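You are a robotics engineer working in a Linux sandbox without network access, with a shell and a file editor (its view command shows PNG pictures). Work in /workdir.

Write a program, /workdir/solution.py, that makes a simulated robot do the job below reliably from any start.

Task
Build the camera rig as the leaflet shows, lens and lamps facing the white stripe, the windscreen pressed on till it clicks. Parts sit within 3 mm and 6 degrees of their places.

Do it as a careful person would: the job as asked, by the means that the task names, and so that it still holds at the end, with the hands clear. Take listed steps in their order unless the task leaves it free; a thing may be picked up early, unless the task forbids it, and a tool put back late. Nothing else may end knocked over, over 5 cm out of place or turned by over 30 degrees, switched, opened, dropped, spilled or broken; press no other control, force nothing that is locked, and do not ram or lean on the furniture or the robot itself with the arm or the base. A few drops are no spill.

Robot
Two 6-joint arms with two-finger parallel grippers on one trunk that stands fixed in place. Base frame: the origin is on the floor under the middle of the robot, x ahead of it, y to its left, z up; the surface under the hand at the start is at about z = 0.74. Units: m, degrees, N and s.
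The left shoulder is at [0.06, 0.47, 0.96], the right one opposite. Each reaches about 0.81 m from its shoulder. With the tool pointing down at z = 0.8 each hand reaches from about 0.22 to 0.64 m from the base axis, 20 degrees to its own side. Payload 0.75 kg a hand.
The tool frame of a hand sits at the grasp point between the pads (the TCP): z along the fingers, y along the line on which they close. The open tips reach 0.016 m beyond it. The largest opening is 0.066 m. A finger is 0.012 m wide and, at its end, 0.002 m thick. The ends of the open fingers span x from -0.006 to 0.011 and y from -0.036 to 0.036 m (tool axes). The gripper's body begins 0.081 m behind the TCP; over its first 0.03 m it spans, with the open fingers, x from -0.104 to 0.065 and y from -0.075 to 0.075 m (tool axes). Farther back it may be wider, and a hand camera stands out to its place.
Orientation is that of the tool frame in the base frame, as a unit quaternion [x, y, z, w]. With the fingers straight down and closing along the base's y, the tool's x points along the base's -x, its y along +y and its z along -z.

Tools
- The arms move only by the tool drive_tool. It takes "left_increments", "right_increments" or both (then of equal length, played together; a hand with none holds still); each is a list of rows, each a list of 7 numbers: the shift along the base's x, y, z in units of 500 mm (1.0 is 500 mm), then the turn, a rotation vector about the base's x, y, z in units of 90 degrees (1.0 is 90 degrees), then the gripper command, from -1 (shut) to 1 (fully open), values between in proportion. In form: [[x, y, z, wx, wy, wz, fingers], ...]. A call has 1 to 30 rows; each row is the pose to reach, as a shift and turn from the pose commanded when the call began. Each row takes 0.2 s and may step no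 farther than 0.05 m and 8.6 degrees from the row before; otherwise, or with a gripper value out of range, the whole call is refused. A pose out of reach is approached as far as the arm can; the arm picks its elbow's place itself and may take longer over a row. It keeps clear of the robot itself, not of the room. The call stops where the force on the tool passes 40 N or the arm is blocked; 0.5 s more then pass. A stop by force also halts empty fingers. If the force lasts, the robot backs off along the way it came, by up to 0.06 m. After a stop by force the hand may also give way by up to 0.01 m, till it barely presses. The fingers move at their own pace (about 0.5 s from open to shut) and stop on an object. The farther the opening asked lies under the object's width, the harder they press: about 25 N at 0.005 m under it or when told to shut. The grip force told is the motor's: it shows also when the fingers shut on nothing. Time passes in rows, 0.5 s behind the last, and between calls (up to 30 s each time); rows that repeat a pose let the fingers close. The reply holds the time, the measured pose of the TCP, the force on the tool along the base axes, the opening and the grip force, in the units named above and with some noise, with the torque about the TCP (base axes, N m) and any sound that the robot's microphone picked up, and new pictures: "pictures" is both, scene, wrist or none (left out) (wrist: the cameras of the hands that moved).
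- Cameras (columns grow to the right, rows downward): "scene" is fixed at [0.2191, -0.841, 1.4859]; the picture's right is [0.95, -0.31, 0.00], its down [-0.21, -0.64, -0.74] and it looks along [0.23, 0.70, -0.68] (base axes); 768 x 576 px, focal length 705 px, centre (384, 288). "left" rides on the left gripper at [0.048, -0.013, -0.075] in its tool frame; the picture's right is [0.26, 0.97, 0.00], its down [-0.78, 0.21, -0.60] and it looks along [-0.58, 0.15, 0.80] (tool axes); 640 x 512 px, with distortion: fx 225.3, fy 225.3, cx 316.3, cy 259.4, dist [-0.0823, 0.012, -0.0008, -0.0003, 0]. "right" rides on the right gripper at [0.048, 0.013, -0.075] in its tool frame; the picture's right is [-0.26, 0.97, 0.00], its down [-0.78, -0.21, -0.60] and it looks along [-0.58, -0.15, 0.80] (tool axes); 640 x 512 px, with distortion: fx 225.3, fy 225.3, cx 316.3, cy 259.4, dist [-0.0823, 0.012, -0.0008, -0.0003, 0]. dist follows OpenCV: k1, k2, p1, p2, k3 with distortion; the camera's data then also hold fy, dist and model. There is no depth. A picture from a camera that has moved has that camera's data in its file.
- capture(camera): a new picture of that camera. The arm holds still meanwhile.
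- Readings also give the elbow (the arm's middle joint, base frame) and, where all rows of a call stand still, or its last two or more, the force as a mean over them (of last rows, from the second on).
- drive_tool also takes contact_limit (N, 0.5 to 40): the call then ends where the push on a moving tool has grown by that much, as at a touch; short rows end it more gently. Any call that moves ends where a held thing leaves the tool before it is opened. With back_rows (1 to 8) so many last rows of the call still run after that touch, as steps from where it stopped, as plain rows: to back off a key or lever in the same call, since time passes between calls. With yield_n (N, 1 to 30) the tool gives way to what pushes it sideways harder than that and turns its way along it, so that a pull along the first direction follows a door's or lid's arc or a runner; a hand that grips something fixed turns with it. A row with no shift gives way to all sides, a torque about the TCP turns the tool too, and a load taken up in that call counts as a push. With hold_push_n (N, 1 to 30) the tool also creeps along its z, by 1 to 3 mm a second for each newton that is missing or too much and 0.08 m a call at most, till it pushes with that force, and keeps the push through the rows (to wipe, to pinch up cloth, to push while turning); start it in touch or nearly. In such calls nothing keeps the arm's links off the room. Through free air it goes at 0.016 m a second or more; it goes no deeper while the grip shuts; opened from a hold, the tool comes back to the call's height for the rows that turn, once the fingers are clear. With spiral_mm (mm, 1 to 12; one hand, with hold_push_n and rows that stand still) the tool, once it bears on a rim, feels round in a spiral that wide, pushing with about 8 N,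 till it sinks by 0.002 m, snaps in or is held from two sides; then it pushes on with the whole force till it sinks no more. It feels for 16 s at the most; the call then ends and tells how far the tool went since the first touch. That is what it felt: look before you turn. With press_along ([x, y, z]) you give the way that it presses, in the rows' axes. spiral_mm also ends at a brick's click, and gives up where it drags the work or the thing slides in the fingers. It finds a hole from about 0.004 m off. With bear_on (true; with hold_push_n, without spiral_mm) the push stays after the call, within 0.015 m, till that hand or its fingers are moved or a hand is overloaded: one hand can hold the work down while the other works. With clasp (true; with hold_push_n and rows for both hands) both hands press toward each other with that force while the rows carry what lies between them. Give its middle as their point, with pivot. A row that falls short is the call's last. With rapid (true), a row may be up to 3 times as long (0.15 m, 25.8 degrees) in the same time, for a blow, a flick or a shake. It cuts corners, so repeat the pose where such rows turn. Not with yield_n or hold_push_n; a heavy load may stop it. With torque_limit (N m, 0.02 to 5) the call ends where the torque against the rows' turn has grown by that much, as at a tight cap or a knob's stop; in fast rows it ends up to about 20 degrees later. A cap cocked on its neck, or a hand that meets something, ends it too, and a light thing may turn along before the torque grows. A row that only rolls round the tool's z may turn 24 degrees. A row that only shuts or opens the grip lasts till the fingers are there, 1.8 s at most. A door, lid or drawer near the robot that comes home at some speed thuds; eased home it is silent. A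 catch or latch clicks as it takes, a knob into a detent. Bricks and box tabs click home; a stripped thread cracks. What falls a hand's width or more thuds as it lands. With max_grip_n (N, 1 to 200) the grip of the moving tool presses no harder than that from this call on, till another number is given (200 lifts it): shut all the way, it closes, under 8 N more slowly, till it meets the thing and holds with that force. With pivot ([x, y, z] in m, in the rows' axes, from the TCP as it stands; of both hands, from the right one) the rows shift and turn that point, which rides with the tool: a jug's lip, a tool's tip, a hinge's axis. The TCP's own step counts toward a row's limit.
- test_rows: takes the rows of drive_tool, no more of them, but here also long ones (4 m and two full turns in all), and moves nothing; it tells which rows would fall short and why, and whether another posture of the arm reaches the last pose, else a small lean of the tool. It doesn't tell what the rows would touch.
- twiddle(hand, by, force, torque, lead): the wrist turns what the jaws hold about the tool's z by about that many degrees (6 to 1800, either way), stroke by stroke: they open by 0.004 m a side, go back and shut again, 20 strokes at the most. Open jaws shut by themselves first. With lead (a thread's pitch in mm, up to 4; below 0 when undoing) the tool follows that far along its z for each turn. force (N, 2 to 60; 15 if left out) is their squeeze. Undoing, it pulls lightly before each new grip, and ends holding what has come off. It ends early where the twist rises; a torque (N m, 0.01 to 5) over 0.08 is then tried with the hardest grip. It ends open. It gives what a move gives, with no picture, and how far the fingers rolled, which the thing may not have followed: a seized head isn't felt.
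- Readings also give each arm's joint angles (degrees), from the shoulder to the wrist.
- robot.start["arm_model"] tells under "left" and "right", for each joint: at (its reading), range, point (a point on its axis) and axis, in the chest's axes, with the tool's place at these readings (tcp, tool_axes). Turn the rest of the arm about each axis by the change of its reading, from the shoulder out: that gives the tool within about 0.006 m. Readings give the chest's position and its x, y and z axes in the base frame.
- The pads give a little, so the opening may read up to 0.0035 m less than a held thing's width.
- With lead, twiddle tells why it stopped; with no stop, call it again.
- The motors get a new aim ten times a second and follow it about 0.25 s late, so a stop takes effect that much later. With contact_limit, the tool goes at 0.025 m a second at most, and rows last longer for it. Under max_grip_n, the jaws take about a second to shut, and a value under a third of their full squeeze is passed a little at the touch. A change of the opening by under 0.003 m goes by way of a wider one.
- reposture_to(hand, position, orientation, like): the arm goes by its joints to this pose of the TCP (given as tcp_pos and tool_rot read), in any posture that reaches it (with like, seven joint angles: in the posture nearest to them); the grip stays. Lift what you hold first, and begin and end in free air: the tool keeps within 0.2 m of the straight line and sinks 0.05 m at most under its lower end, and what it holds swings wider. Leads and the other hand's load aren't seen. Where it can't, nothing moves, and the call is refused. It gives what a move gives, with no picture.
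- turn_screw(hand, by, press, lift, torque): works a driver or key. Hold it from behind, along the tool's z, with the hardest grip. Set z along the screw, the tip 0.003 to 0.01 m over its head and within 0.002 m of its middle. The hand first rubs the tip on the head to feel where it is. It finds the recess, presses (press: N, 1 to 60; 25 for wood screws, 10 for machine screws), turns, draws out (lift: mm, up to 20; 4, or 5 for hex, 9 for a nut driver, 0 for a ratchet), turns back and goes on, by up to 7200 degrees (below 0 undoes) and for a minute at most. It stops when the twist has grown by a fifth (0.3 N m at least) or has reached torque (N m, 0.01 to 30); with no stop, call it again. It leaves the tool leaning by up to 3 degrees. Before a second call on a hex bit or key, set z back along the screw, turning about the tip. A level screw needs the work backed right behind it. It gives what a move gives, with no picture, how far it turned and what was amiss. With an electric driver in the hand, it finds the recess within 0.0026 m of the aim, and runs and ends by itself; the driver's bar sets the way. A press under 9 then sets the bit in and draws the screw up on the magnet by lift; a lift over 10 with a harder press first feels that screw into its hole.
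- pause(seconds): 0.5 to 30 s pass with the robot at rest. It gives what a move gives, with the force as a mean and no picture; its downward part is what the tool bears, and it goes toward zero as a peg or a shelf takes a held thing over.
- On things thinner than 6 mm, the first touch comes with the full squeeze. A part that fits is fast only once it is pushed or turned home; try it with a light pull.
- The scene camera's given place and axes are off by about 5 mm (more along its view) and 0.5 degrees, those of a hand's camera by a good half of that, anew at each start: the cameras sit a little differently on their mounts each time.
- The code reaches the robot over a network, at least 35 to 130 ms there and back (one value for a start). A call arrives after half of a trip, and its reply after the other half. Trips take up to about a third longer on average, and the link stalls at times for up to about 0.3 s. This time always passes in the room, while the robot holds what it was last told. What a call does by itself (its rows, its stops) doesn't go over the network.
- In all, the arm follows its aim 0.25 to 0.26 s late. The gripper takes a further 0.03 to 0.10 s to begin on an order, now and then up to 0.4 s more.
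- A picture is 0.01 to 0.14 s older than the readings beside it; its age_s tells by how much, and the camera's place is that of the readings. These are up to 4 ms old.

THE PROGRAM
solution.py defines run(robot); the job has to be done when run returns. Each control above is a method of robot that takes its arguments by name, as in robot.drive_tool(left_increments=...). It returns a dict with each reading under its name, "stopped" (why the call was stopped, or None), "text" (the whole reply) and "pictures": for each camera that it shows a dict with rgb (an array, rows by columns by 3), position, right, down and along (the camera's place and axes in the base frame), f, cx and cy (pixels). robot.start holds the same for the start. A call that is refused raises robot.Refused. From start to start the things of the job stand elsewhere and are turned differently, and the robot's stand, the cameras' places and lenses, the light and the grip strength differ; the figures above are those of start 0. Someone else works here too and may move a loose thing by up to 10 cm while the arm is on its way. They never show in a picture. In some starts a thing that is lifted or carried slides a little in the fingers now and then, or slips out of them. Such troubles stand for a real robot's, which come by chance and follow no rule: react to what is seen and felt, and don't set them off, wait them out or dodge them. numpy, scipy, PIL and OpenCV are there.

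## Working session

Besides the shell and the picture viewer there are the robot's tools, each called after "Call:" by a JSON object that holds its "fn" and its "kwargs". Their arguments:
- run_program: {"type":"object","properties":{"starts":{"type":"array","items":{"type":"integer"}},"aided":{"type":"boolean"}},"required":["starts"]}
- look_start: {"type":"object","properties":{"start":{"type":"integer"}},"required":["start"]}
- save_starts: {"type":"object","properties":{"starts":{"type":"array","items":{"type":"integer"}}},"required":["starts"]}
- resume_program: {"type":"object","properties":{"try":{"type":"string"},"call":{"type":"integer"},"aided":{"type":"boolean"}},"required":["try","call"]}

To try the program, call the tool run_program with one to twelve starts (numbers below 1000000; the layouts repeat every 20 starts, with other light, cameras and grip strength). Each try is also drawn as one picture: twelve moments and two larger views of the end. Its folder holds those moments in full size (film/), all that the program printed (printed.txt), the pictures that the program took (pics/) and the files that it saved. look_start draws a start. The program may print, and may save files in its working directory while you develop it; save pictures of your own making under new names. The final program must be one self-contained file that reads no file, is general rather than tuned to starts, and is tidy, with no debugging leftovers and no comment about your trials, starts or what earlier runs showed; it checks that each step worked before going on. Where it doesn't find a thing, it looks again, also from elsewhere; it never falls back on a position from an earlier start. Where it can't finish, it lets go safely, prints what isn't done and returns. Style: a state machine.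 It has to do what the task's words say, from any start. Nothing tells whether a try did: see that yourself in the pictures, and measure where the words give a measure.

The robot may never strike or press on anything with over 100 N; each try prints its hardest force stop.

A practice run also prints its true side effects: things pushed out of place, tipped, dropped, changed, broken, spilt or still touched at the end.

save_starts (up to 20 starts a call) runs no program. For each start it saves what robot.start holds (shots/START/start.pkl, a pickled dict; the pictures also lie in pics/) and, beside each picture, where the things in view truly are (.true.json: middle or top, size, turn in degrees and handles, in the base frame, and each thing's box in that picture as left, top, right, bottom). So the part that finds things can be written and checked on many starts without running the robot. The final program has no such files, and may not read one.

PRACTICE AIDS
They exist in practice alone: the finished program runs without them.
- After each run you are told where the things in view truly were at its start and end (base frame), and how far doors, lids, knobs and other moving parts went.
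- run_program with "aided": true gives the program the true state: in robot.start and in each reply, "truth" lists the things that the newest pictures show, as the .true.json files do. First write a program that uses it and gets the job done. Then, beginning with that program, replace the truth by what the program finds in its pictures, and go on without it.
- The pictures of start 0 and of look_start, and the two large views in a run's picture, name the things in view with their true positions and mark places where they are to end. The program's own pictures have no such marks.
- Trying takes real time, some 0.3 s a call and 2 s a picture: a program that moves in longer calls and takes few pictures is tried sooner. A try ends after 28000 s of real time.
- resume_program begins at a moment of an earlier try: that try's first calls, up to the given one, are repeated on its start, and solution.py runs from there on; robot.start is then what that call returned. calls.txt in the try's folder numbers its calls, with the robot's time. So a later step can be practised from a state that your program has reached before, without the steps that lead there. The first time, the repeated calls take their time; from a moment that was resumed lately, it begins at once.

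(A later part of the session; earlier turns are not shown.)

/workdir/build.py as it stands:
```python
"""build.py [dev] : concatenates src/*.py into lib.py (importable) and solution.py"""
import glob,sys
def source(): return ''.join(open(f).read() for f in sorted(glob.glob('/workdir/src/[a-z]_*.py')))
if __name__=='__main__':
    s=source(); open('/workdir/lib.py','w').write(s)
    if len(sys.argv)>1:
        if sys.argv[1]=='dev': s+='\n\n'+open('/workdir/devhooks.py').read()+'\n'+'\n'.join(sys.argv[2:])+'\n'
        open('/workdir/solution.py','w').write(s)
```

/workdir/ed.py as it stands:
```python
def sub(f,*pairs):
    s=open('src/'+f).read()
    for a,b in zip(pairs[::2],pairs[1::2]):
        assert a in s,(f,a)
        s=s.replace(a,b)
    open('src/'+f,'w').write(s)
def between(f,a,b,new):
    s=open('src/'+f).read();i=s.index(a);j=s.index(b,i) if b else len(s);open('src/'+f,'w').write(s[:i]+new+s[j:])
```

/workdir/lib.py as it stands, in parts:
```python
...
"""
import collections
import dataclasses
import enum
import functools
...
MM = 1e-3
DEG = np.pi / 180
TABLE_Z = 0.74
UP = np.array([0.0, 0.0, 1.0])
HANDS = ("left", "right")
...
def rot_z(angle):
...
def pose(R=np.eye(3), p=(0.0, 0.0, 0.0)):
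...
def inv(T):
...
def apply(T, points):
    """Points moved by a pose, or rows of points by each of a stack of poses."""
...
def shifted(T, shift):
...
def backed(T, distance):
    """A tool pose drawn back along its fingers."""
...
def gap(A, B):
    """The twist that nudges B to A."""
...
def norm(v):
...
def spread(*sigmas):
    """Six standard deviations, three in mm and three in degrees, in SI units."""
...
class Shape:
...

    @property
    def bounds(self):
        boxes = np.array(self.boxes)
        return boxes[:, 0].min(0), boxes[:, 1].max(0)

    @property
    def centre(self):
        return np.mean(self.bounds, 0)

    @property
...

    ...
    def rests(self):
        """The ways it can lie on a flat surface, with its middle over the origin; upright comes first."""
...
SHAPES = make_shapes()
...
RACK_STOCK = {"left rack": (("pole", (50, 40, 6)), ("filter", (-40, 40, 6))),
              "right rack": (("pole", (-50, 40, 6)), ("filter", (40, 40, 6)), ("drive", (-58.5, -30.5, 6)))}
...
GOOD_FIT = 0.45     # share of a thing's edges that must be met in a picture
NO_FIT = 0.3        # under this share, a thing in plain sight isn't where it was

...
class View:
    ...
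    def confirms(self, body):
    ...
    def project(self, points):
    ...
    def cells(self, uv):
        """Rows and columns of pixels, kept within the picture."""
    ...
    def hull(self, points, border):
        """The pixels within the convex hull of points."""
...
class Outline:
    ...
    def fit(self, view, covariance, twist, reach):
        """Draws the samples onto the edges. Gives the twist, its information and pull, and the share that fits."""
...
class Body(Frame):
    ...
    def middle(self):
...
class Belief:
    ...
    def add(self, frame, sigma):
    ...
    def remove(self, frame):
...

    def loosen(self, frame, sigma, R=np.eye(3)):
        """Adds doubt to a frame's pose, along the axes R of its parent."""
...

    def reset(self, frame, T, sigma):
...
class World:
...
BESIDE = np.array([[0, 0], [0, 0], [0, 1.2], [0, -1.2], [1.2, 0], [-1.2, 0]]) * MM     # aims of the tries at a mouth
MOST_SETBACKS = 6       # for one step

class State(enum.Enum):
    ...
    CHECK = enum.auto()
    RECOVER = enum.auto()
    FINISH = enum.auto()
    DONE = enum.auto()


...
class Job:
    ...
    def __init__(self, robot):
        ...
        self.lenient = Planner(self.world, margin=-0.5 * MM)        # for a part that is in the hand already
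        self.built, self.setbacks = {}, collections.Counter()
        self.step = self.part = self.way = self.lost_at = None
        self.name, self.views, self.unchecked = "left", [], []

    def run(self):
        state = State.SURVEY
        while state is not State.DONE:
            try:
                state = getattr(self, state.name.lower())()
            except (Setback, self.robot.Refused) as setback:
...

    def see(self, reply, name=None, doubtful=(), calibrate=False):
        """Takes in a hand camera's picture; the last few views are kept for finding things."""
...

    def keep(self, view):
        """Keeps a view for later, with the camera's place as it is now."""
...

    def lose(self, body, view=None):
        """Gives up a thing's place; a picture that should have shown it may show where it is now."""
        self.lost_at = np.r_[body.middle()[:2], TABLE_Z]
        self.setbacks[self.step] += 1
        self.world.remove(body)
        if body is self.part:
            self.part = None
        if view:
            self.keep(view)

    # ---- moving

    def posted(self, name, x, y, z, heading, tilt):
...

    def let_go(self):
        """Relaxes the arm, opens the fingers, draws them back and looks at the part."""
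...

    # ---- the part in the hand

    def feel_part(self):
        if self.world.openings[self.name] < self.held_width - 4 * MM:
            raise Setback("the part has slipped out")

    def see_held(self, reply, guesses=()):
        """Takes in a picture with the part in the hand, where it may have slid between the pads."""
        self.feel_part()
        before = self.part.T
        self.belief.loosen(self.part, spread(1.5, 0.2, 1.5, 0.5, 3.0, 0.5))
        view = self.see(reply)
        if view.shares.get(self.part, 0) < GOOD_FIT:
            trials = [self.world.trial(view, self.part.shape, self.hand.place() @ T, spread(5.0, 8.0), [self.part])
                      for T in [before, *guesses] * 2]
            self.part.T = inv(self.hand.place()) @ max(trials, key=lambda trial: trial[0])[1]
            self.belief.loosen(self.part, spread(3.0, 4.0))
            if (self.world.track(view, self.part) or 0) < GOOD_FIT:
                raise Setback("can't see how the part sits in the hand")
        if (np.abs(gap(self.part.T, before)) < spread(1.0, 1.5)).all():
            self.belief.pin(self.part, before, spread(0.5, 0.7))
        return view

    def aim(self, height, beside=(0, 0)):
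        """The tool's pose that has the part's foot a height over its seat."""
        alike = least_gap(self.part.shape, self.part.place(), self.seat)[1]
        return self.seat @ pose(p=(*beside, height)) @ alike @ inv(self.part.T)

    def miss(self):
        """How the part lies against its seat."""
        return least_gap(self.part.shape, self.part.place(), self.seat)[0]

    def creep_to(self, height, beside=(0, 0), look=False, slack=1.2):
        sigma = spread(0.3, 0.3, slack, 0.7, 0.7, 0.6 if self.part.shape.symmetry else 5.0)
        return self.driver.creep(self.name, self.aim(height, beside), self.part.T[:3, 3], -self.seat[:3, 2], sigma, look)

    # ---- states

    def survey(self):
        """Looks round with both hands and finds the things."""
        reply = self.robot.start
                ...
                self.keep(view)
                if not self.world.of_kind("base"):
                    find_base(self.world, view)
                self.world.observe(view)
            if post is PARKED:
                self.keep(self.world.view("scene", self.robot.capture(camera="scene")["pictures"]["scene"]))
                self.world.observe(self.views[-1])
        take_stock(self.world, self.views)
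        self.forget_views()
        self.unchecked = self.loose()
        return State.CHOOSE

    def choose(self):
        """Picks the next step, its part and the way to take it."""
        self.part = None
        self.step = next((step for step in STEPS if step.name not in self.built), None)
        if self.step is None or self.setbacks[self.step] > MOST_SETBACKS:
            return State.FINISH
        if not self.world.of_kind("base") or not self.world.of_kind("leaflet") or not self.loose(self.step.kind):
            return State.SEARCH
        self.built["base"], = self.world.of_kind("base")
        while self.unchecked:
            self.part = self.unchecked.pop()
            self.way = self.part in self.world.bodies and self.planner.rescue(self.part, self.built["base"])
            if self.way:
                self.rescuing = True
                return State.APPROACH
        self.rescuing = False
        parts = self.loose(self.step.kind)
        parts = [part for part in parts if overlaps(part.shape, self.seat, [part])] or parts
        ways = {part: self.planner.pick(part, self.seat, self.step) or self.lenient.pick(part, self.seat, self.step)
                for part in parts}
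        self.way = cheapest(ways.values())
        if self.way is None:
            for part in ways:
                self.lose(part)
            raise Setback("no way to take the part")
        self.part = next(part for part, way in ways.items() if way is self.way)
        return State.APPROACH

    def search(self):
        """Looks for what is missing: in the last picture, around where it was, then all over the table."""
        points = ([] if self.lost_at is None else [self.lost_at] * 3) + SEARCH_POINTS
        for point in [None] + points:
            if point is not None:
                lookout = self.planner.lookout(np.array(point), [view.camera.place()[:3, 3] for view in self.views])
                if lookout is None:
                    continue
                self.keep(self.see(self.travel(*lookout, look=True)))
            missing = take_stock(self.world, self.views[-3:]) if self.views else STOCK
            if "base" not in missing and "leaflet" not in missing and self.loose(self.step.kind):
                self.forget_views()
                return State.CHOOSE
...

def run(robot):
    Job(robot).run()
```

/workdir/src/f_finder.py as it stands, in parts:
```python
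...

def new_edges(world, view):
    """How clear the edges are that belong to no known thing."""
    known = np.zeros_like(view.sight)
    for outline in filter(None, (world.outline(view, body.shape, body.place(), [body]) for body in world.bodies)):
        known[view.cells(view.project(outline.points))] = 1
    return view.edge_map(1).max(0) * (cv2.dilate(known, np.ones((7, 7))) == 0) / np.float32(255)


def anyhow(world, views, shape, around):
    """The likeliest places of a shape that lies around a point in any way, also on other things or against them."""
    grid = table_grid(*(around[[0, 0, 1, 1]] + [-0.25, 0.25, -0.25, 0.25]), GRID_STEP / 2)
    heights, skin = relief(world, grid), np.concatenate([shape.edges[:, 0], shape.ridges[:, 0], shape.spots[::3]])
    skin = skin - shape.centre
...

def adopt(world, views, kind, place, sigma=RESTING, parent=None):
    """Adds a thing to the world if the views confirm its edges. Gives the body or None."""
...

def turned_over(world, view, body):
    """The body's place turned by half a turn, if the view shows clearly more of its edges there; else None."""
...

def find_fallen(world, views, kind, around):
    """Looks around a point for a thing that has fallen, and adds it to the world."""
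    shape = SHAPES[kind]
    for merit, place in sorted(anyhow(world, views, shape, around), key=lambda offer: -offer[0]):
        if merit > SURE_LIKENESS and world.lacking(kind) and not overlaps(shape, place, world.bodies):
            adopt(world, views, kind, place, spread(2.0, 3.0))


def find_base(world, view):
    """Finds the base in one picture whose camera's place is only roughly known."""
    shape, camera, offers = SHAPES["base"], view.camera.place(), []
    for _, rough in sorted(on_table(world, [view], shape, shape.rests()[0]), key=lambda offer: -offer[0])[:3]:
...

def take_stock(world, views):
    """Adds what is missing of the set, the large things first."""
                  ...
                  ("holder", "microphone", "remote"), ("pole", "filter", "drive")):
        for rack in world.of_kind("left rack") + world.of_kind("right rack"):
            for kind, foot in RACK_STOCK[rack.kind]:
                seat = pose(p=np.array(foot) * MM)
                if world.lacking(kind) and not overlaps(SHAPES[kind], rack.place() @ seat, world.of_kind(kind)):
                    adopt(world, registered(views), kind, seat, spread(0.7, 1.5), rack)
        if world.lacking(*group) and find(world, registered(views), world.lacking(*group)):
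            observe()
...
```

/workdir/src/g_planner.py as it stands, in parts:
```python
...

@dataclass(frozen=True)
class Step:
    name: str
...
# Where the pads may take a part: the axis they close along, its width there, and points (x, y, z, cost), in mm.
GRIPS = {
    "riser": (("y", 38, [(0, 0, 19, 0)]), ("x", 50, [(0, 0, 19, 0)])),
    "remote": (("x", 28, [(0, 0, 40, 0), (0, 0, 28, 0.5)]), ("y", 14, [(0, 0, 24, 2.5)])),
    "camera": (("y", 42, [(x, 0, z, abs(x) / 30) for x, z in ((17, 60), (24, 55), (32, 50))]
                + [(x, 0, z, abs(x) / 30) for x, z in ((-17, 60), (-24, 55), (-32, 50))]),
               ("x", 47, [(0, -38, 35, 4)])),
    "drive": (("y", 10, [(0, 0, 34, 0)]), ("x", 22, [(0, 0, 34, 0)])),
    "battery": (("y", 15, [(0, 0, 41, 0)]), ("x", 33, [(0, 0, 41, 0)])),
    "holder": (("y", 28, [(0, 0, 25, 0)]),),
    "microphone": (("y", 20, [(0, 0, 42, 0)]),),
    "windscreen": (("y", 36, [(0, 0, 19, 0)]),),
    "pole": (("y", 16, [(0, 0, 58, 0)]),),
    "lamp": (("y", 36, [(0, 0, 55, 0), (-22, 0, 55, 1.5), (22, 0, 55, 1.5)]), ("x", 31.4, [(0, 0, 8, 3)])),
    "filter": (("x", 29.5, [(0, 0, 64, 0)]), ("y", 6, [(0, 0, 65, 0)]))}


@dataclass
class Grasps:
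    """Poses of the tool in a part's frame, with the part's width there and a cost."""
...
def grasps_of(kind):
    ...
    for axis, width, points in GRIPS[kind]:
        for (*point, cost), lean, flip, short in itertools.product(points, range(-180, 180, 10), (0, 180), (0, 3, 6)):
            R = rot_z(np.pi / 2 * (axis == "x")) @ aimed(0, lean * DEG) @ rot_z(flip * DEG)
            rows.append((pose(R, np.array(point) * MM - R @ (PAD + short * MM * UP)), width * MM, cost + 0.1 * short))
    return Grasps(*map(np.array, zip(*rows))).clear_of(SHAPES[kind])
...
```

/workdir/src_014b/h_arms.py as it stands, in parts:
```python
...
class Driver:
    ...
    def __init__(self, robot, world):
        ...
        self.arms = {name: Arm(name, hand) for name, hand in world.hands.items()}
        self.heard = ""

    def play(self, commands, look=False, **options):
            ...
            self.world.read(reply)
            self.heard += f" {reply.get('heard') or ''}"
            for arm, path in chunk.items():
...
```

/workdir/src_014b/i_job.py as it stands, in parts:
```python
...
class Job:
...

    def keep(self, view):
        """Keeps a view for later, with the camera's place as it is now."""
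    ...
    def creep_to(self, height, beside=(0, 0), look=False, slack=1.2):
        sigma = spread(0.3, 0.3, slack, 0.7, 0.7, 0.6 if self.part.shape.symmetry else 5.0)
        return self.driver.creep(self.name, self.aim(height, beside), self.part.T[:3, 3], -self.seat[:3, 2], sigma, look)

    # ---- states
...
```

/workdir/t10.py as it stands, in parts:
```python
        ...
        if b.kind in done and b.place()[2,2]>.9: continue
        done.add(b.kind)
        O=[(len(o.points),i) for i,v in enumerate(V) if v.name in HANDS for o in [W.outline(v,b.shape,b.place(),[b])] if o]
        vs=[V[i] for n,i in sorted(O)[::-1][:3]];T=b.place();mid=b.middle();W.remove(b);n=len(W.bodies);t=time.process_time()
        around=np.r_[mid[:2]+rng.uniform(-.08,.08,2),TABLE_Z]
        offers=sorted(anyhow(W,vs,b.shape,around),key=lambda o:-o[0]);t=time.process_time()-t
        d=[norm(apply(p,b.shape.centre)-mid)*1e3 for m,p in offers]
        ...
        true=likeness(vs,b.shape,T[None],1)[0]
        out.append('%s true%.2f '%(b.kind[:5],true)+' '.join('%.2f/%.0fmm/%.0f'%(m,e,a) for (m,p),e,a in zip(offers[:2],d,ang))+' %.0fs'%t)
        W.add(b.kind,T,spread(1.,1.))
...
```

View /workdir/v/a.png

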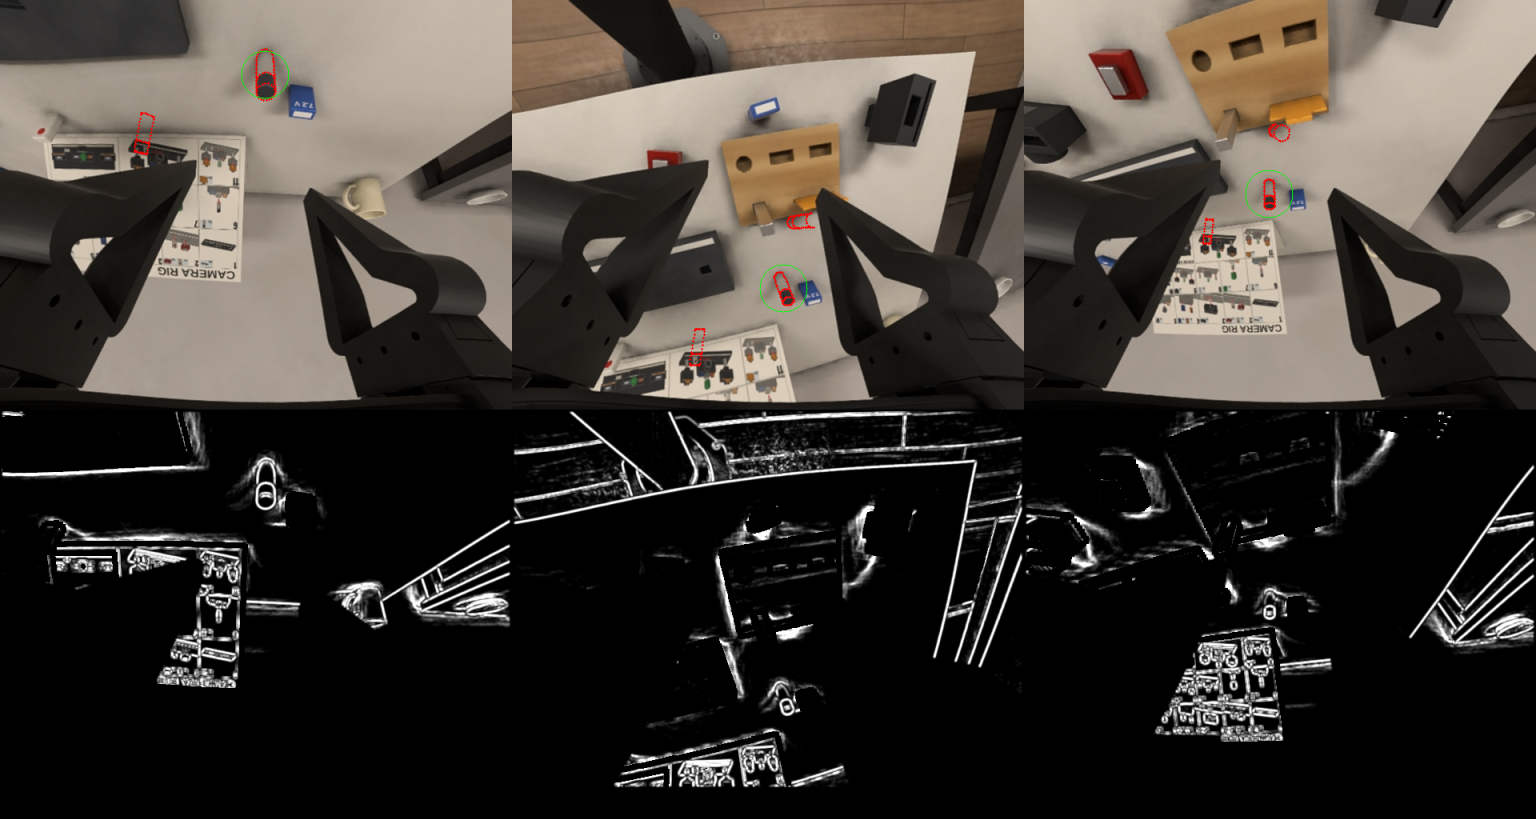

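```bash
cd /workdir && cat > /tmp/e4.py <<'E'
import sys; sys.path.insert(0,'/workdir')
from ed import *
between('f_finder.py','def new_edges','def anyhow','''def new_edges(world, view):
    """How sharp the edges are that belong to no known thing, nor to the leaflet's print."""
    known, to_camera = np.zeros_like(view.sight), inv(view.camera.place())
    for outline in filter(None, (world.outline(view, body.shape, body.place(), [body]) for body in world.bodies)):
        known[view.cells(view.project(outline.points))] = 1
    for leaflet in world.of_kind("leaflet"):
        known |= view.hull(apply(to_camera @ leaflet.place(), leaflet.shape.edges[:, 0]), 4)
    detail = norm(view.image - cv2.GaussianBlur(view.image, (0, 0), 1.3))
    return ((detail - 1.5) / 3).clip(0, 1) * (cv2.dilate(known, np.ones((7, 7))) == 0) * (view.sight > 0)


''')
between('f_finder.py','def find_fallen','def find_base','''def find_fallen(world, views, kind, around):
    """Looks around a point for a thing that has fallen, and adds it to the world."""
    shape = SHAPES[kind]
    offers = [(mean_share(world, views, shape, place), merit, place)
              for merit, place in anyhow(world, views, shape, around) if merit > SURE_LIKENESS]
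    for share, _, place in sorted(offers, key=lambda offer: -offer[0] ** 2 * offer[1]):
        if share > 0.55 and world.lacking(kind):
            adopt(world, views, kind, place, spread(2.0, 3.0))


''')
between('f_finder.py','def adopt(','def turned_over','''def best_views(world, views, shape, place):
    """The views that show a shape at a place, with its outline in each; the fullest first."""
    pairs = [(view, world.outline(view, shape, place)) for view in views]
    return sorted((pair for pair in pairs if pair[1]), key=lambda pair: -len(pair[1].points))


def mean_share(world, views, shape, place):
    """The share of a shape's edges that the best views meet close to a place."""
    return np.mean([outline.fit(view, np.diag(spread(1.5, 1.5) ** 2), np.zeros(6), 3)[3]
                    for view, outline in best_views(world, views, shape, place)[:3]] or 0.0)


def adopt(world, views, kind, T, sigma=RESTING, parent=None):
    """Adds a thing to the world if the views confirm its edges. Gives the body or None."""
    place = T if parent is None else parent.place() @ T
    if mean_share(world, views, SHAPES[kind], place) < GOOD_FIT:
        return None
    views, body = best_views(world, views, SHAPES[kind], place)[:4], world.add(kind, T, sigma, parent)
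    for view, _ in views:
        world.track(view, body)
    return body


''')
s=open('t10.py').read()
s=s.replace("offers=sorted(anyhow(W,vs,b.shape,around),key=lambda o:-o[0]);","offers=[(m,p) for m,p in anyhow(W,vs,b.shape,around) if m>.3];sh={m:mean_share(W,vs,b.shape,p) for m,p in offers};offers.sort(key=lambda o:-o[0]*sh[o[0]]**2);")
s=s.replace("'%.2f/%.0fmm/%.0f'%(m,e,a)","'%.2f,%.2f/%.0fmm/%.0f'%(m,sh[m],e,a)").replace("true%.2f '%(b.kind[:5],true)","true%.2f,%.2f '%(b.kind[:5],true,mean_share(W,vs,b.shape,T))")
s=s.replace("        done.add(b.kind)\n","        done.add(b.kind)\n        if b.kind in('filter','drive','battery','riser'): continue\n")
open('t10.py','w').write(s)
E
python /tmp/e4.py; export OMP_NUM_THREADS=1 OPENBLAS_NUM_THREADS=1; python build.py; (python t10.py 20 23 31 > /tmp/a.txt 2>&1 & sleep 3; python t10.py 38 29 25 > /tmp/b.txt 2>&1; wait; cat /tmp/a.txt /tmp/b.txt | cut -c1-150)
```

```text
20
  pole true0.45,0.81 0.39,0.48/188mm/36 0.31,0.52/217mm/86 2s
  camer true0.67,0.84 0.62,0.84/1mm/1 3s
  lamp true0.62,0.85 0.61,0.85/1mm/1 2s
  winds true0.62,0.87 0.57,0.96/3mm/2 2s
  micro true0.50,0.74 0.56,0.72/2mm/2 3s
  holde true0.49,0.88 0.51,0.87/2mm/3 2s
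  remot true0.52,0.77 0.31,0.56/289mm/75 0.31,0.37/195mm/37 1s
23
  pole true0.45,0.81 0.42,0.64/14mm/1 0.39,0.34/57mm/47 1s
  camer true0.67,0.81 0.62,0.81/2mm/2 0.39,0.49/40mm/82 2s
  lamp true0.49,0.82 0.49,0.75/3mm/5 2s
  winds true0.61,0.89 0.57,0.95/4mm/1 2s
  micro true0.54,0.73 0.55,0.73/2mm/0 0.44,0.58/19mm/38 2s
  holde true0.49,0.88 0.49,0.89/2mm/2 2s
  remot true0.49,0.80 0.52,0.78/2mm/6 0.31,0.47/31mm/42 2s
31
  pole true0.37,0.75 0.43,0.52/286mm/82 0.42,0.46/270mm/72 2s
  camer true0.68,0.77 0.59,0.85/1mm/0 0.34,0.49/29mm/79 3s
  lamp true0.48,0.75 0.51,0.72/2mm/3 2s
  winds true0.66,0.85 0.56,0.89/4mm/3 2s
  micro true0.46,0.71 0.49,0.70/2mm/6 0.32,0.23/247mm/79 2s
  remot true0.52,0.85 0.52,0.81/1mm/1 2s
  holde true0.29,0.88  2s
38
  pole true0.44,0.74 0.32,0.43/259mm/88 0.36,0.40/158mm/85 2s
  lamp true0.66,0.81 0.65,0.81/1mm/2 3s
  camer true0.70,0.75 0.70,0.76/0mm/1 0.31,0.35/38mm/80 3s
  winds true0.58,0.83 0.63,0.84/1mm/0 2s
  holde true0.57,0.90 0.54,0.89/1mm/1 2s
  micro true0.48,0.77 0.51,0.77/1mm/1 2s
  remot true0.46,0.81 0.47,0.80/2mm/2 2s
29
  pole true0.38,0.78 0.43,0.62/12mm/2 0.39,0.28/346mm/27 2s
  lamp true0.71,0.83 0.69,0.83/1mm/1 2s
  camer true0.67,0.77 0.67,0.81/1mm/1 2s
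  winds true0.65,0.87 0.51,0.92/3mm/1 2s
  holde true0.45,0.89 0.49,0.88/1mm/1 2s
  micro true0.50,0.69 0.53,0.71/2mm/0 2s
  remot true0.43,0.79 0.44,0.80/2mm/4 2s
25
  pole true0.43,0.85 0.39,0.73/11mm/3 0.45,0.64/230mm/88 2s
  camer true0.62,0.74 0.58,0.74/1mm/2 0.40,0.60/30mm/1 2s
  lamp true0.53,0.80 0.52,0.70/4mm/5 2s
  winds true0.61,0.84 0.66,0.93/3mm/5 2s
  remot true0.54,0.81 0.54,0.79/2mm/2 2s
  micro true0.51,0.75 0.56,0.80/3mm/4 2s
  holde true0.66,0.91 0.64,0.89/0mm/1 2s
```

```bash
cd /workdir && cat > /tmp/e5.py <<'E'
import sys; sys.path.insert(0,'/workdir')
from ed import *
sub('f_finder.py','share > 0.55 and','share > 0.62 and')
sub('a_geometry.py','import collections\n','import collections\nimport contextlib\n')
sub('i_job.py','MOST_SETBACKS = 6 ','MOST_SETBACKS = 9 ','    RECOVER = enum.auto()\n','    INSPECT = enum.auto()\n    RECOVER = enum.auto()\n')
between('i_job.py','        self.built, self.setbacks = {}','    def run(self)','''        self.built, self.setbacks = {}, collections.Counter()
        self.name = "left"                      # the hand at work
        self.step = self.part = self.way = None
        self.origin = self.held_width = None    # where the part in the hand was taken up, and its width
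        self.only_moving = False                # whether that part goes to a stop whatever its grasp
        self.views, self.lost_at, self.unchecked = [], None, []
        self.clicked = self.inspected = False

''')
between('i_job.py','    @property\n    def clicked','    def loose','''    @property
    def slipped_out(self):
        return self.world.openings[self.name] < max(self.held_width - 4 * MM, 0.6 * self.held_width)

    @property
    def can_go_on(self):
        return not self.world.lacking("base", "leaflet") and self.loose(self.step.kind)

''')
between('i_job.py','    def see(self','    def keep','''    def see(self, reply, doubtful=(), calibrate=False):
        """Takes in the picture of the hand at work."""
        view = self.world.view(self.name, reply["pictures"][self.name], calibrate)
        self.world.observe(view, doubtful)
        return view

    def see_scene(self):
        self.keep(self.world.view("scene", self.robot.capture(camera="scene")["pictures"]["scene"]))
        self.world.observe(self.views[-1])

    def look_at(self, point):
        """Looks at a point from a side that the kept views don't show. Gives the view, or None if no hand can."""
        lookout = self.planner.lookout(point, [view.camera.place()[:3, 3] for view in self.views])
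        if lookout is None:
            return None
        self.driver.arms[lookout[0]].opening = FULL_OPENING
        self.keep(self.see(self.travel(*lookout, look=True)))
        return self.views[-1]

    def absent(self, body):
        """Whether looks from two more sides bear out that a thing isn't where it should be."""
        in_sight = False
        for view in filter(None, (self.look_at(body.middle()) for _ in range(2))):
            if view.confirms(body):
                return False
            in_sight |= body in view.shares
        self.world.missed.discard(body)
        return in_sight

    def look_in_seats(self, views):
        """Adds the missing parts that the views show in their seats, up to the step at hand."""
        hosts = dict(self.built, base=self.world.of_kind("base")[0])
        for step in STEPS:
            if step.name not in hosts and step.host in hosts and self.world.lacking(step.kind):
                part = adopt(self.world, views, step.kind, step.seat, spread(1.0, 1.5), hosts[step.host], SURE_FIT)
                hosts.update({step.name: part} if part else {})

''')
between('i_job.py','    def lose(self','    # ---- moving','''    def lose(self, body, view=None):
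        """Gives up a thing's place; a picture that should have shown it may show where it is now."""
        self.lost_at = np.r_[body.middle()[:2], TABLE_Z]
        self.setbacks[self.step] += 1
        self.world.remove(body)
        self.built = {name: part for name, part in self.built.items() if part in self.world.bodies}
        self.part = None
        if view:
            self.keep(view)
        return State.SEARCH

''')
sub('i_job.py','''"""Adds the missing parts that the views show in their seats, up to the step at hand."""''','''"""Adds the missing parts that the views show in their seats."""''')
between('i_job.py','    def let_go(self','    def aim(self','''    # ---- the part in the hand

    def push(self, force, look=False):
        """Pushes the part down with a force; with none, relaxes the arm."""
        return self.driver.push(self.name, -force * UP, self.part.T[:3, 3], look)

    def lower(self, distance, stride):
        """Lowers the part for as long as it follows, with a light push where it sticks. Tells whether it got so far."""
        def height():
            return self.part.place()[2, 3]

        goal = height() - distance
        while height() > goal:
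            before = height()
            self.driver.slide(self.name, [shifted(self.hand.place(), -min(stride, before - goal + 2 * MM) * UP)])
            if height() > before - 1 * MM:
                self.push(3)
            if height() > before - 1 * MM:
                break
        return height() <= goal

    def let_go(self):
        """Relaxes the arm, opens the fingers, draws them back and looks at the part."""
        part = self.part
        self.push(0)
        self.belief.attach(part, self.host if self.way.seats else None)
        self.belief.loosen(part, spread(1.0, 2.0))
        if self.way.seats:
            miss, alike = least_gap(part.shape, part.place(), self.seat)
            drop = max(miss[2], 0) / 2
            self.belief.reset(part, shifted(self.step.seat, drop * UP) @ alike, spread(1.0, 1.0, 1.5 + drop / MM, 2, 2, 2))
            self.allow_for_play()
        self.driver.grip(self.name, self.world.openings[self.name] + LET_GO_BY + 2 * MM)
        return self.see(self.back_off(look=True), doubtful=[part])

    def allow_for_play(self):
        """The parts under the seat may have rocked in their pockets."""
        body = self.host
        while body.parent is not None:
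            self.belief.loosen(body, spread(0.2, 0.2, 0.05, 0.7, 0.7, 0.7))
            body = body.parent

    def see_held(self, reply, guesses=()):
        """Takes in a picture with the part in the hand, where it may have slid between the pads."""
        if self.slipped_out:
            raise Setback("the part has slipped out")
        part, before = self.part, self.part.T
        self.belief.loosen(part, spread(1.5, 0.2, 1.5, 0.5, 3.0, 0.5))
        view = self.see(reply)
        if view.shares.get(part, 0) < SURE_FIT:
            share, place = max((self.world.trial(view, part.shape, self.hand.place() @ T, sigma, [part])
                                for T in [before, *guesses] for sigma in (spread(3.0, 4.0), spread(6.0, 10.0)) * 2),
                               key=lambda trial: trial[0])
            if share > view.shares.get(part, 0) + 0.08:
                self.belief.reset(part, inv(self.hand.place()) @ place, spread(2.0, 3.0))
                self.world.track(view, part)
            if not view.confirms(part):
                raise Setback("can't see how the part sits in the hand")
        if (np.abs(gap(part.T, before)) < spread(1.0, 1.5)).all():
            self.belief.pin(part, before, spread(0.5, 0.7))
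        if not guesses and (np.abs(gap(part.T, inv(self.way.tool))) > spread(5.0, 7.0)).any():
            raise Setback("the part has slid in the fingers")

    def take_back(self):
        """Turns the part's way round, to where it was taken up."""
        self.way, self.only_moving = dataclasses.replace(self.way, target=self.origin, seats=False), True

''')
between('i_job.py','    # ---- states','    def survey','''    def accept(self, part):
        """Counts the step as done if the part sits in its seat."""
        miss, alike = least_gap(part.shape, part.place(), self.seat)
        if (np.abs(miss) > spread(3.0, 3.0, 3.5, 6, 6, 6)).any() or part.kind == "windscreen" and not self.clicked:
            return False
        self.belief.attach(part, self.host)
        part.T = part.T @ inv(alike)
        self.belief.pin(part, self.step.seat, spread(0.4, 0.4, 0.4, 0.6, 0.6, 1.2))
        self.built[self.step.name] = part
        return True

    # ---- states

''')
sub('i_job.py','''                self.keep(self.world.view("scene", self.robot.capture(camera="scene")["pictures"]["scene"]))
                self.world.observe(self.views[-1])
''','''                self.see_scene()
''','if not self.world.of_kind("base"):\n                    find_base','if self.world.lacking("base"):\n                    find_base',
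'''        self.forget_views()
        self.unchecked = self.loose()
''','''        self.forget_views()
        self.world.missed.clear()
        self.unchecked = self.loose()
''')
between('i_job.py','    def choose(self','def run(robot)','''    def choose(self):
        """Clears up doubts about the things, then picks the next step, its part and the way to take it."""
        self.part = None
        self.step = next((step for step in STEPS if step.name not in self.built), None)
        if self.setbacks[self.step] > MOST_SETBACKS:
            return State.FINISH
        for body in self.world.bodies:
            if body in self.world.missed and self.absent(body):
                return self.lose(body)
        if self.step is None:
            return State.FINISH if self.inspected else State.INSPECT
        if self.lost_at is not None or not self.can_go_on:
            return State.SEARCH
        self.forget_views()
        self.built["base"], = self.world.of_kind("base")
        parts = self.loose(self.step.kind)
        if any(map(self.accept, parts)):
            return State.CHOOSE
        self.only_moving = True
        while self.unchecked:
            self.part = self.unchecked.pop()
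            self.way = self.part in self.loose() and self.planner.rescue(self.part, self.built["base"])
            if self.way:
                return State.APPROACH
        self.only_moving = False
        parts = [part for part in parts if overlaps(part.shape, self.seat, [part])] or parts
        ways = {part: self.planner.pick(part, self.seat, self.step) or self.lenient.pick(part, self.seat, self.step)
                for part in parts}
        self.way = cheapest(ways.values())
        if self.way is None:
            self.lose(parts[0])
            raise Setback("no way to take the part")
        self.part = next(part for part, way in ways.items() if way is self.way)
        return State.APPROACH

    def search(self):
        """Looks for what is missing: in the last pictures, around where it was, then all over the table."""
        self.step = next((step for step in STEPS if step.name not in self.built), STEPS[-1])
        known, near, self.lost_at = set(self.world.bodies), [self.lost_at] * 3 * (self.lost_at is not None), None
        for number, point in enumerate(near[:bool(self.views)] + near + SEARCH_POINTS):
            if number or not (near and self.views):
                self.look_at(np.array(point))
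            take_stock(self.world, self.views[-3:])
            views = registered(self.views[-3:])
            if not self.world.lacking("base"):
                self.look_in_seats(views)
            for kind in self.world.lacking(*GRIPS):
                find_fallen(self.world, views, kind, np.array(point))
            if not self.world.lacking() or self.can_go_on and number >= len(near):
                self.unchecked += [part for part in self.loose() if part not in known]
                return State.CHOOSE
        self.forget_views()
        self.setbacks[self.step] += MOST_SETBACKS // 3
        raise Setback("the part isn't to be seen")

    def approach(self):
        """Brings the open fingers round the part, with a look from afar and one from close by."""
        part, way = self.part, self.way
        self.driver.arms[way.hand].opening = min(way.width + OPEN_BY, FULL_OPENING)
        reply = self.travel(way.hand, self.reading(way.hand, backed(part.place() @ way.tool, STANDOFF)), look=True)
        self.belief.loosen(part, spread(2.0, 2.0, 0.3, 0.3, 0.3, 3.0))
        view = self.see(reply, doubtful=[part], calibrate=True)
        other_way = turned_over(self.world, view, part)
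        if other_way is not None:
            self.belief.attach(part, None)
            self.belief.reset(part, other_way, spread(1.5, 1.5))
            self.world.track(view, part)
            raise Setback("the part lies the other way round")
        if not view.confirms(part):
            return self.lose(part, view)
        if self.world.missed and not self.setbacks[self.step]:
            raise Setback("something nearby may have moved")
        tool = part.place() @ way.tool
        view = self.see(self.driver.glide(way.hand, [backed(tool, STANDOFF - 8 * MM), backed(tool, 12 * MM)], True))
        if not view.confirms(part):
            return self.lose(part, self.see(self.back_off(look=True)))
        for _ in range(3):
            tool = part.place() @ way.tool
            self.driver.creep(way.hand, tool, PAD, tool[:3, 2], spread(0.5, 0.5, 0.8, 1.0, 1.0, 1.0))
            if (np.abs(gap(inv(tool) @ self.hand.place(), np.eye(4))) < spread(1.8, 1.2, 1.8, 2.0, 3.0, 2.0)).all():
                break
        return State.GRASP

    def grasp(self):
        """Shuts the fingers, checks the width, lifts the part and looks at how it sits."""
        part, self.origin = self.part, self.part.place()
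        self.driver.grip(self.name, 0)
        self.held_width = self.world.openings[self.name]
        narrowest = min(grip[1] for grip in GRIPS[part.kind]) * MM
        if not max(narrowest - 4.5 * MM, narrowest / 2) < self.held_width < self.way.width + 3 * MM:
            self.belief.loosen(part, spread(3.0, 3.0, 0.5, 1.0, 1.0, 8.0))
            self.driver.grip(self.name, self.way.width + OPEN_BY)
            raise Setback("the fingers missed the part")
        self.belief.attach(part, self.hand)
        self.belief.loosen(part, spread(0.8, 1.0, 0.8, 1.5, 1.5, 2.0))
        guesses = [squared(part.shape, part.T), part.T]
        part.T = guesses[0]
        self.see_held(self.driver.glide(self.name, [shifted(self.hand.place(), LIFT * UP)], look=True), guesses)
        return State.CARRY

    def carry(self):
        """Plans anew for the grasp as it is, and carries the part over its seat or its stop."""
        part = self.part
        self.way.tool = inv(part.T)
        if not self.only_moving:
            grasp = {self.name: Grasps(self.way.tool[None], np.array([self.held_width]), np.zeros(1))}
            square = np.abs(part.T[1, :2]).max() > np.cos(7 * DEG) or not part.shape.symmetry
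            way = (self.lenient.onward if square else self.lenient.stop)(part, grasp, self.seat, self.step)
            self.setbacks[self.step] += way is None or way.seats < self.way.seats
            if way is None:
                self.take_back()
            self.way = way or self.way
        tool = shifted(self.way.target, (HOVER + self.way.seats * self.step.depth * MM) * UP) @ self.way.tool
        reply = self.travel(self.name, self.reading(self.name, tool), look=True)
        if self.way.seats:
            self.allow_for_play()
        self.see_held(reply)
        if self.way.seats and self.host in self.world.missed:
            self.take_back()
            raise Setback("the seat isn't where it was")
        return State.INSERT if self.way.seats else State.SET_DOWN

    def set_down(self):
        """Stands the part on the table."""
        part = self.part
        self.driver.slide(self.name, [shifted(self.way.target, h * UP) @ inv(part.T) for h in (12 * MM, -2 * MM)])
        self.push(1.5)
        view = self.let_go()
        if not view.confirms(part):
            return self.lose(part, view)
        if (np.abs(gap(resting(part, TABLE_Z), part.place())) < spread(5.0, 6.0)).all():
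            self.belief.pin(part, resting(part, TABLE_Z), RESTING * [100, 100, 2, 2, 2, 100])
        return State.CHOOSE

    def insert(self):
        """Lines the part up over the mouth by sight and lets it in; from the rim it looks and tries again."""
        depth = self.step.depth * MM
        inside = max(depth - 6 * MM, depth / 2)
        self.driver.heard = ""
        self.see_held(self.driver.glide(self.name, [self.aim(depth + 10 * MM)], look=True, pace=10 * MM))
        self.see_held(self.creep_to(depth + 5 * MM, look=True))
        for beside in BESIDE * (1 + self.setbacks[self.step] % 3 / 2):
            for height in (3.5, 3.0, 2.5):
                miss = self.miss() - np.r_[beside, np.zeros(4)]
                if norm(miss[:2]) < 0.8 * MM and norm(miss[3:]) < 2.5 * DEG and miss[2] < depth + 7 * MM:
                    break
                self.creep_to(min(miss[2], depth + height * MM), beside)
            self.creep_to(inside - 1.5 * MM, beside, slack=0.8)
            if self.miss()[2] > inside:
                self.push(3)
            if self.miss()[2] < depth - 2 * MM and self.lower(self.miss()[2] - inside, 5 * MM):
                return State.PRESS_HOME
            self.allow_for_play()
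            self.see_held(self.push(0, look=True))
            if self.miss()[2] < inside:
                return State.PRESS_HOME
            self.see_held(self.driver.glide(self.name, [self.aim(depth + 5 * MM)], look=True))
        raise Setback("the part won't go in")

    def press_home(self):
        """Slides the part down to its seat; the windscreen is pressed on till it clicks."""
        self.lower(self.miss()[2] - 2 * MM, 14 * MM)
        if self.step.kind != "windscreen":
            if self.miss()[2] > 4 * MM:
                self.push(7)
            return State.CHECK
        for force in (7, 12, 17, 22, 0):
            self.clicked = "snap" in self.driver.heard or "click" in self.driver.heard
            if self.clicked:
                return State.CHECK
            self.push(force)
        raise Setback("no click")

    def check(self):
        """Lets go and makes sure by sight that the part sits in its place."""
        part = self.part
        if not self.let_go().confirms(part) and self.absent(part):
            return self.lose(part)
        if not self.accept(part):
            self.belief.attach(part, None)
            raise Setback("the part isn't in its place")
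        return State.CHOOSE

    def inspect(self):
        """Looks at the whole rig once more, with the hands out of the way."""
        for name in HANDS:
            self.park(name)
        self.see_scene()
        self.inspected = True
        return State.CHOOSE

    def recover(self):
        """Gets the hand clear after a setback, and goes on unless there were too many."""
        self.setbacks[self.step] += 1
        if self.holding and self.slipped_out:
            self.lose(self.part)
            self.driver.grip(self.name, FULL_OPENING)
        if self.setbacks[self.step] > MOST_SETBACKS + 2:
            return State.FINISH
        if self.holding:
            sunk = max(self.step.depth * MM - self.miss()[2], 0) if self.way.seats and norm(self.miss()[:2]) < 0.01 else 0
            self.push(0)
            with contextlib.suppress(Setback):
                self.driver.glide(self.name, [shifted(self.hand.place(), (HOVER + sunk) * UP)])
            if self.setbacks[self.step] > MOST_SETBACKS:
                self.take_back()
            return State.RECOVER if self.slipped_out else State.CARRY
        if self.planner.arm_clearance(self.name, self.hand.place()[None], self.hand.q[None], FULL_OPENING) < AMPLE:
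            with contextlib.suppress(Setback):
                self.back_off()
        return State.CHOOSE

    def finish(self):
        """Tells what isn't done, puts down what is held and draws the hands clear."""
        undone = [step.name for step in STEPS if step.name not in self.built]
        print("Not done: " + ", ".join(undone) if undone else "The rig is built.")
        if self.holding:
            self.way.seats = False
            with contextlib.suppress(Setback):
                self.lower(self.part.middle()[2] - TABLE_Z, 10 * MM)
            self.let_go()
        for name in HANDS:
            with contextlib.suppress(Setback):
                self.park(name)
        return State.DONE


''')
sub('c_view.py','NO_FIT = 0.3 ','SURE_FIT = 0.62     # the share that is asked for where a thing may lie in any way\nNO_FIT = 0.3 ')
sub('f_finder.py','''def adopt(world, views, kind, T, sigma=RESTING, parent=None):''','''def adopt(world, views, kind, T, sigma=RESTING, parent=None, needed=GOOD_FIT):''','SHAPES[kind], place) < GOOD_FIT:','SHAPES[kind], place) < needed:','share > 0.62 and','share > SURE_FIT and')
E
python /tmp/e5.py; python build.py; python -m pyflakes lib.py 2>&1 | head; awk 'length>120{print FILENAME": "FNR": "length}' src/*.py; cat p1.py smoke.py
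```

```text
python3.13: No module named pyflakes
src/b_shapes.py: 234: 123
src/c_view.py: 172: 124
src/g_planner.py: 213: 122
src/g_planner.py: 334: 121
src/i_job.py: 226: 123
src/i_job.py: 274: 121
src/i_job.py: 509: 122
from tv import *
import sys
def layout(k):
    r=pickle.load(open(f'shots/{k}/start.pkl','rb'));W=World(r)
    R=[dict(truth=json.load(open(f'shots/{k}/pics/000_{c}.true.json'))['things']) for c in('scene',)+HANDS]
    if glob.glob(f'runs/009_start{k+20}'): R+=[e['reply'] for e in pickle.load(open(f'runs/009_start{k+20}/log.pkl','rb'))]
    for kind,T in truths(R): W.add(kind,T,spread(1,1))
    if k==18: W.add('battery',pose(rot_z(-1*DEG+np.pi/2),[.493,-.211,.74])@SHAPES['battery'].rests()[2],spread(1,1))
    return W
if __name__=='__main__':
  for k in map(int,sys.argv[1:]):
    W=layout(k);P=Planner(W);placed={'base':W.of_kind('base')[0]};out=[];t=time.process_time()
    for st in STEPS:
        if st.host not in placed: continue
        parts=[b for b in W.of_kind(st.kind) if b not in placed.values()]
        if not parts: out.append('-');continue
        seat=placed[st.host].place()@pose(p=np.array(st.foot)*MM);txt=st.kind[:3]+':'
        for n in range(3):
            ways=[(P.pick(p,seat,st),p) for p in parts];ways=[w for w in ways if w[0]]
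            if not ways: txt+='NONE';parts[0].T=seat;placed[st.name]=parts[0];break
            w,p=min(ways,key=lambda w:w[0].cost);lean=np.arccos(-(w.target@w.tool)[2,2])/DEG
            txt+='%s%.0f/%.1f'%(w.hand[0].upper(),lean,w.cost)
            p.T=w.target;parts=[p]
            if w.seats: p.T=seat;placed[st.name]=p;break
            txt+='>'
        out.append(txt)
    print(k,'%.0fs'%(time.process_time()-t),*out,flush=True)
"""smoke.py RUN lastcall : replays a run's replies into the current solution.py, only to catch exceptions"""
import sys,os,glob
from rp import *
m=module('/workdir/solution.py');R=Replay(glob.glob(f'runs/{sys.argv[1]}*')[0],int(sys.argv[2]))
for e in R.L:
    for p in e.get('reply',{}).get('pictures',{}).values(): p['file']='/workdir/'+p['file'] if p['file'] else None
os.makedirs('/tmp/smoke',exist_ok=True);os.chdir('/tmp/smoke')
try: m.run(R)
except End: pass
print(''.join(open('trace.txt').readlines()[-3:]))
```

```bash
cd /workdir && cat > /tmp/e6.py <<'E'
import sys; sys.path.insert(0,'/workdir')
from ed import *
between('i_job.py','    def search(self','    def approach(self','''    def search(self):
        """Looks for what is missing: around where it was and, if the work can't go on without it, all over."""
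        lost_at, self.lost_at = self.lost_at, None
        for _ in range(0 if lost_at is None else 4):
            if self.world.lacking():
                self.scan(lost_at)
        for point in SEARCH_POINTS:
            if not self.can_go_on:
                self.scan(np.array(point))
        if not self.can_go_on:
            self.forget_views()
            self.setbacks[self.step] += MOST_SETBACKS // 3
            raise Setback("the part isn't to be seen")
        return State.CHOOSE

''')
between('i_job.py','    def look_in_seats','    def keep(','''    def scan(self, point):
        """Looks at a point once more, and adds the missing things that the last views show."""
        self.look_at(point)
        if len(self.views) < 2:
            return
        known, views = set(self.world.bodies), registered(self.views[-3:])
        find_in_racks(self.world, views)
        if not self.world.lacking("base"):
            self.find_in_seats(views)
            for kind in self.world.lacking(*GRIPS):
                find_fallen(self.world, views, kind, point)
        take_stock(self.world, self.views[-3:])
        self.unchecked += [part for part in self.loose() if part not in known]

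    def find_in_seats(self, views):
        hosts = dict(self.built, base=self.world.of_kind("base")[0])
        for step in STEPS:
            if step.name not in hosts and step.host in hosts and self.world.lacking(step.kind):
                part = adopt(self.world, views, step.kind, step.seat, spread(1.0, 1.5), hosts[step.host], SURE_FIT)
                hosts.update({step.name: part} if part else {})

''')
sub('i_job.py','''    @property
    def can_go_on(self):
        return not self.world.lacking("base", "leaflet") and self.loose(self.step.kind)
''','''    @property
    def next_step(self):
        return next((step for step in STEPS if step.name not in self.built), None)

    @property
    def can_go_on(self):
        return self.next_step is None or not self.world.lacking("base", "leaflet") and self.loose(self.next_step.kind)
''','''        self.part = None
        self.step = next((step for step in STEPS if step.name not in self.built), None)
''','''        self.part, self.step = None, self.next_step
''','''        for force in (7, 12, 17, 22, 0):
            self.clicked = "snap" in self.driver.heard or "click" in self.driver.heard
            if self.clicked:
                return State.CHECK
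            self.push(force)
        raise Setback("no click")
''','''        for force in (7, 12, 17, 22):
            if not self.driver.heard_click:
                self.push(force)
        self.clicked = self.driver.heard_click
        if not self.clicked:
            raise Setback("no click")
        return State.CHECK
''','self.driver.heard = ""','self.driver.heard_click = False',
'''            self.belief.reset(part, shifted(self.step.seat, drop * UP) @ alike, spread(1.0, 1.0, 1.5 + drop / MM, 2, 2, 2))
''','''            doubt = spread(1.0, 1.0, 1.5 + drop / MM, 2.0, 2.0, 2.0)
            self.belief.reset(part, shifted(self.step.seat, drop * UP) @ alike, doubt)
''','''        return self.driver.creep(self.name, self.aim(height, beside), self.part.T[:3, 3], -self.seat[:3, 2], sigma, look)
''','''        return self.driver.creep(self.name, self.aim(height, beside), self.part.T[:3, 3], -UP, sigma, look)
''','''            sunk = max(self.step.depth * MM - self.miss()[2], 0) if self.way.seats and norm(self.miss()[:2]) < 0.01 else 0
''','''            over_seat = self.way.seats and norm(self.miss()[:2]) < 10 * MM
            sunk = max(self.step.depth * MM - self.miss()[2], 0) if over_seat else 0
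''')
sub('h_arms.py','self.heard = ""','self.heard_click = False','''self.heard += f" {reply.get('heard') or ''}"''','''self.heard_click |= any(word in str(reply.get("heard")) for word in ("snap", "click"))''')
sub('f_finder.py','''        for rack in world.of_kind("left rack") + world.of_kind("right rack"):
            for kind, foot in RACK_STOCK[rack.kind]:
                seat = pose(p=np.array(foot) * MM)
                if world.lacking(kind) and not overlaps(SHAPES[kind], rack.place() @ seat, world.of_kind(kind)):
                    adopt(world, registered(views), kind, seat, spread(0.7, 1.5), rack)
''','''        find_in_racks(world, registered(views))
''','def take_stock(','''def find_in_racks(world, views):
    for rack in world.of_kind("left rack") + world.of_kind("right rack"):
        for kind, foot in RACK_STOCK[rack.kind]:
            seat = pose(p=np.array(foot) * MM)
            if world.lacking(kind) and not overlaps(SHAPES[kind], rack.place() @ seat, world.of_kind(kind)):
                adopt(world, views, kind, seat, spread(0.7, 1.5), rack)


def take_stock(''')
between('g_planner.py','GRIPS = {','@dataclass\nclass Grasps','''GRIPS = {
    "riser": (("y", 38, [(0, 0, 19, 0)]), ("x", 50, [(0, 0, 19, 0)])),
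    "remote": (("x", 28, [(0, 0, 40, 0), (0, 0, 28, 0.5)]), ("y", 14, [(0, 0, 24, 2.5)])),
    "camera": (("y", 42, [(side * x, 0, z, cost) for side in (1, -1) for x, z, cost in
                          ((17, 60, 0.6), (24, 55, 0.8), (32, 50, 1.1), (32, 18, 4))]),
               ("x", 47, [(0, -38, 35, 4)])),
    "drive": (("y", 10, [(0, 0, 34, 0), (0, 0, 18, 3)]), ("x", 22, [(0, 0, 34, 0), (0, 0, 18, 3)])),
    "battery": (("y", 15, [(0, 0, 41, 0), (0, 0, 22, 3)]), ("x", 33, [(0, 0, 41, 0), (0, 0, 22, 3)])),
    "holder": (("y", 28, [(0, 0, 25, 0)]),),
    "microphone": (("y", 20, [(0, 0, 42, 0)]),),
    "windscreen": (("y", 36, [(0, 0, 19, 0)]),),
    "pole": (("y", 16, [(0, 0, 58, 0)]),),
    "lamp": (("y", 36, [(0, 0, 55, 0), (-22, 0, 55, 1.5), (22, 0, 55, 1.5)]), ("x", 31.4, [(0, 0, 8, 3)])),
    "filter": (("x", 29.5, [(0, 0, 64, 0)]), ("y", 6, [(0, 0, 65, 0)]))}
SHALLOW = ((0, 0), (3, 0.3), (6, 0.6), (10, 3))     # by how much the pads may stay short of such a point, and the cost


''')
sub('g_planner.py','''        for (*point, cost), lean, flip, short in itertools.product(points, range(-180, 180, 10), (0, 180), (0, 3, 6)):
''','''        for (*point, cost), lean, flip, (short, more) in itertools.product(points, range(-180, 180, 10), (0, 180), SHALLOW):
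''','cost + 0.1 * short','cost + more')
E
python /tmp/e6.py; python build.py; cat > p2.py <<'E'
"""p2.py layouts : planner dry run for parts in all their rests at random free spots"""
from p1 import *
for k in map(int,sys.argv[1:]):
    W=layout(k);P=Planner(W);L=Planner(W,margin=-.5*MM);placed={'base':W.of_kind('base')[0]};rng=np.random.default_rng(k);done=set()
    for st in STEPS:
        if st.host not in placed: continue
        parts=[b for b in W.of_kind(st.kind) if b not in placed.values()]
        if not parts: continue
        p=parts[0];seat=placed[st.host].place()@st.seat;out=[];t=time.process_time()
        for i,rest in enumerate(p.shape.rests()[1:] if st.kind not in done else []):
            spots,c=P.free_spots(p);spots=spots[c<1];p.T=pose(rot_z(rng.uniform(0,6.3)),spots[rng.integers(len(spots))])@rest;txt=''
            for n in range(4):
                w=P.pick(p,seat,st) or L.pick(p,seat,st)
                if not w: txt+='NONE';break
                txt+='%s%.0f-%.0f/%.0f'%(w.hand[0].upper(),*(np.arccos(-(T@w.tool)[2,2])/DEG for T in(p.T,w.target)),w.cost)
                if w.seats: break
                p.T=w.target;txt+='>'
            out.append(txt)
        if out: print(k,st.kind,'%.0fs'%(time.process_time()-t),*out,flush=True)
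        done.add(st.kind);p.T=seat;placed[st.name]=p
E
export OMP_NUM_THREADS=1 OPENBLAS_NUM_THREADS=1; (timeout 500 python p2.py 0 > /tmp/a.txt 2>&1 & sleep 3; timeout 500 python p2.py 5 > /tmp/b.txt 2>&1; wait; cat /tmp/a.txt /tmp/b.txt | cut -c1-220)
```

```text
0 riser 48s NONE L10-10/9>R50-40/5 NONE
0 remote 22s NONE L40-50/11>R10-10/0 NONE
0 camera 7s NONE R30-60/4 NONE L50-40/8 L40-50/11>R30-60/4
0 drive 28s NONE L40-50/4 L30-60/13>R30-60/4
0 battery 24s R30-60/6 L10-10/8>R30-60/3 L30-60/13>R30-60/3
0 holder 6s R30-60/3 R40-50/11>R30-60/3
0 microphone 31s L0-0/8>L40-50/3 R40-50/12>R30-60/4
0 windscreen 5s R25-70/4 L50-40/9>R30-60/2
0 pole 19s NONE NONE
0 lamp 12s NONE L30-60/8>L20-20/1 NONE L20-70/2 R50-40/8>L40-50/2
0 filter 18s R0-0/18>L40-50/7 L30-60/9>L30-30/2 NONE
5 riser 34s NONE L10-10/8>L50-40/4 R50-43/13>R50-40/4
5 remote 27s L30-60/7 R30-60/11>L10-10/0 NONE
5 camera 6s NONE R10-10/11>L50-40/3 NONE R50-40/4 R40-50/13>L30-60/4
5 drive 37s L20-70/13>L10-10/1 R30-60/3 R30-60/12>R30-60/3
5 battery 61s R20-70/8 R20-70/13>L0-0/1 L40-52/13>R30-60/3
5 holder 8s R10-10/8>R30-60/3 R40-50/10>R30-60/3
5 microphone 39s R30-60/4 L30-60/13>L30-60/3
5 windscreen 6s R30-60/3 R50-40/8>R30-60/2
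5 pole 6s L0-0/11>R40-50/4 L50-40/12>R40-50/4
5 lamp 19s NONE R40-50/6>R10-10/0 NONE L30-60/7>R10-10/1 L40-50/8>R20-70/2
5 filter 20s L20-70/9 NONE NONE
```

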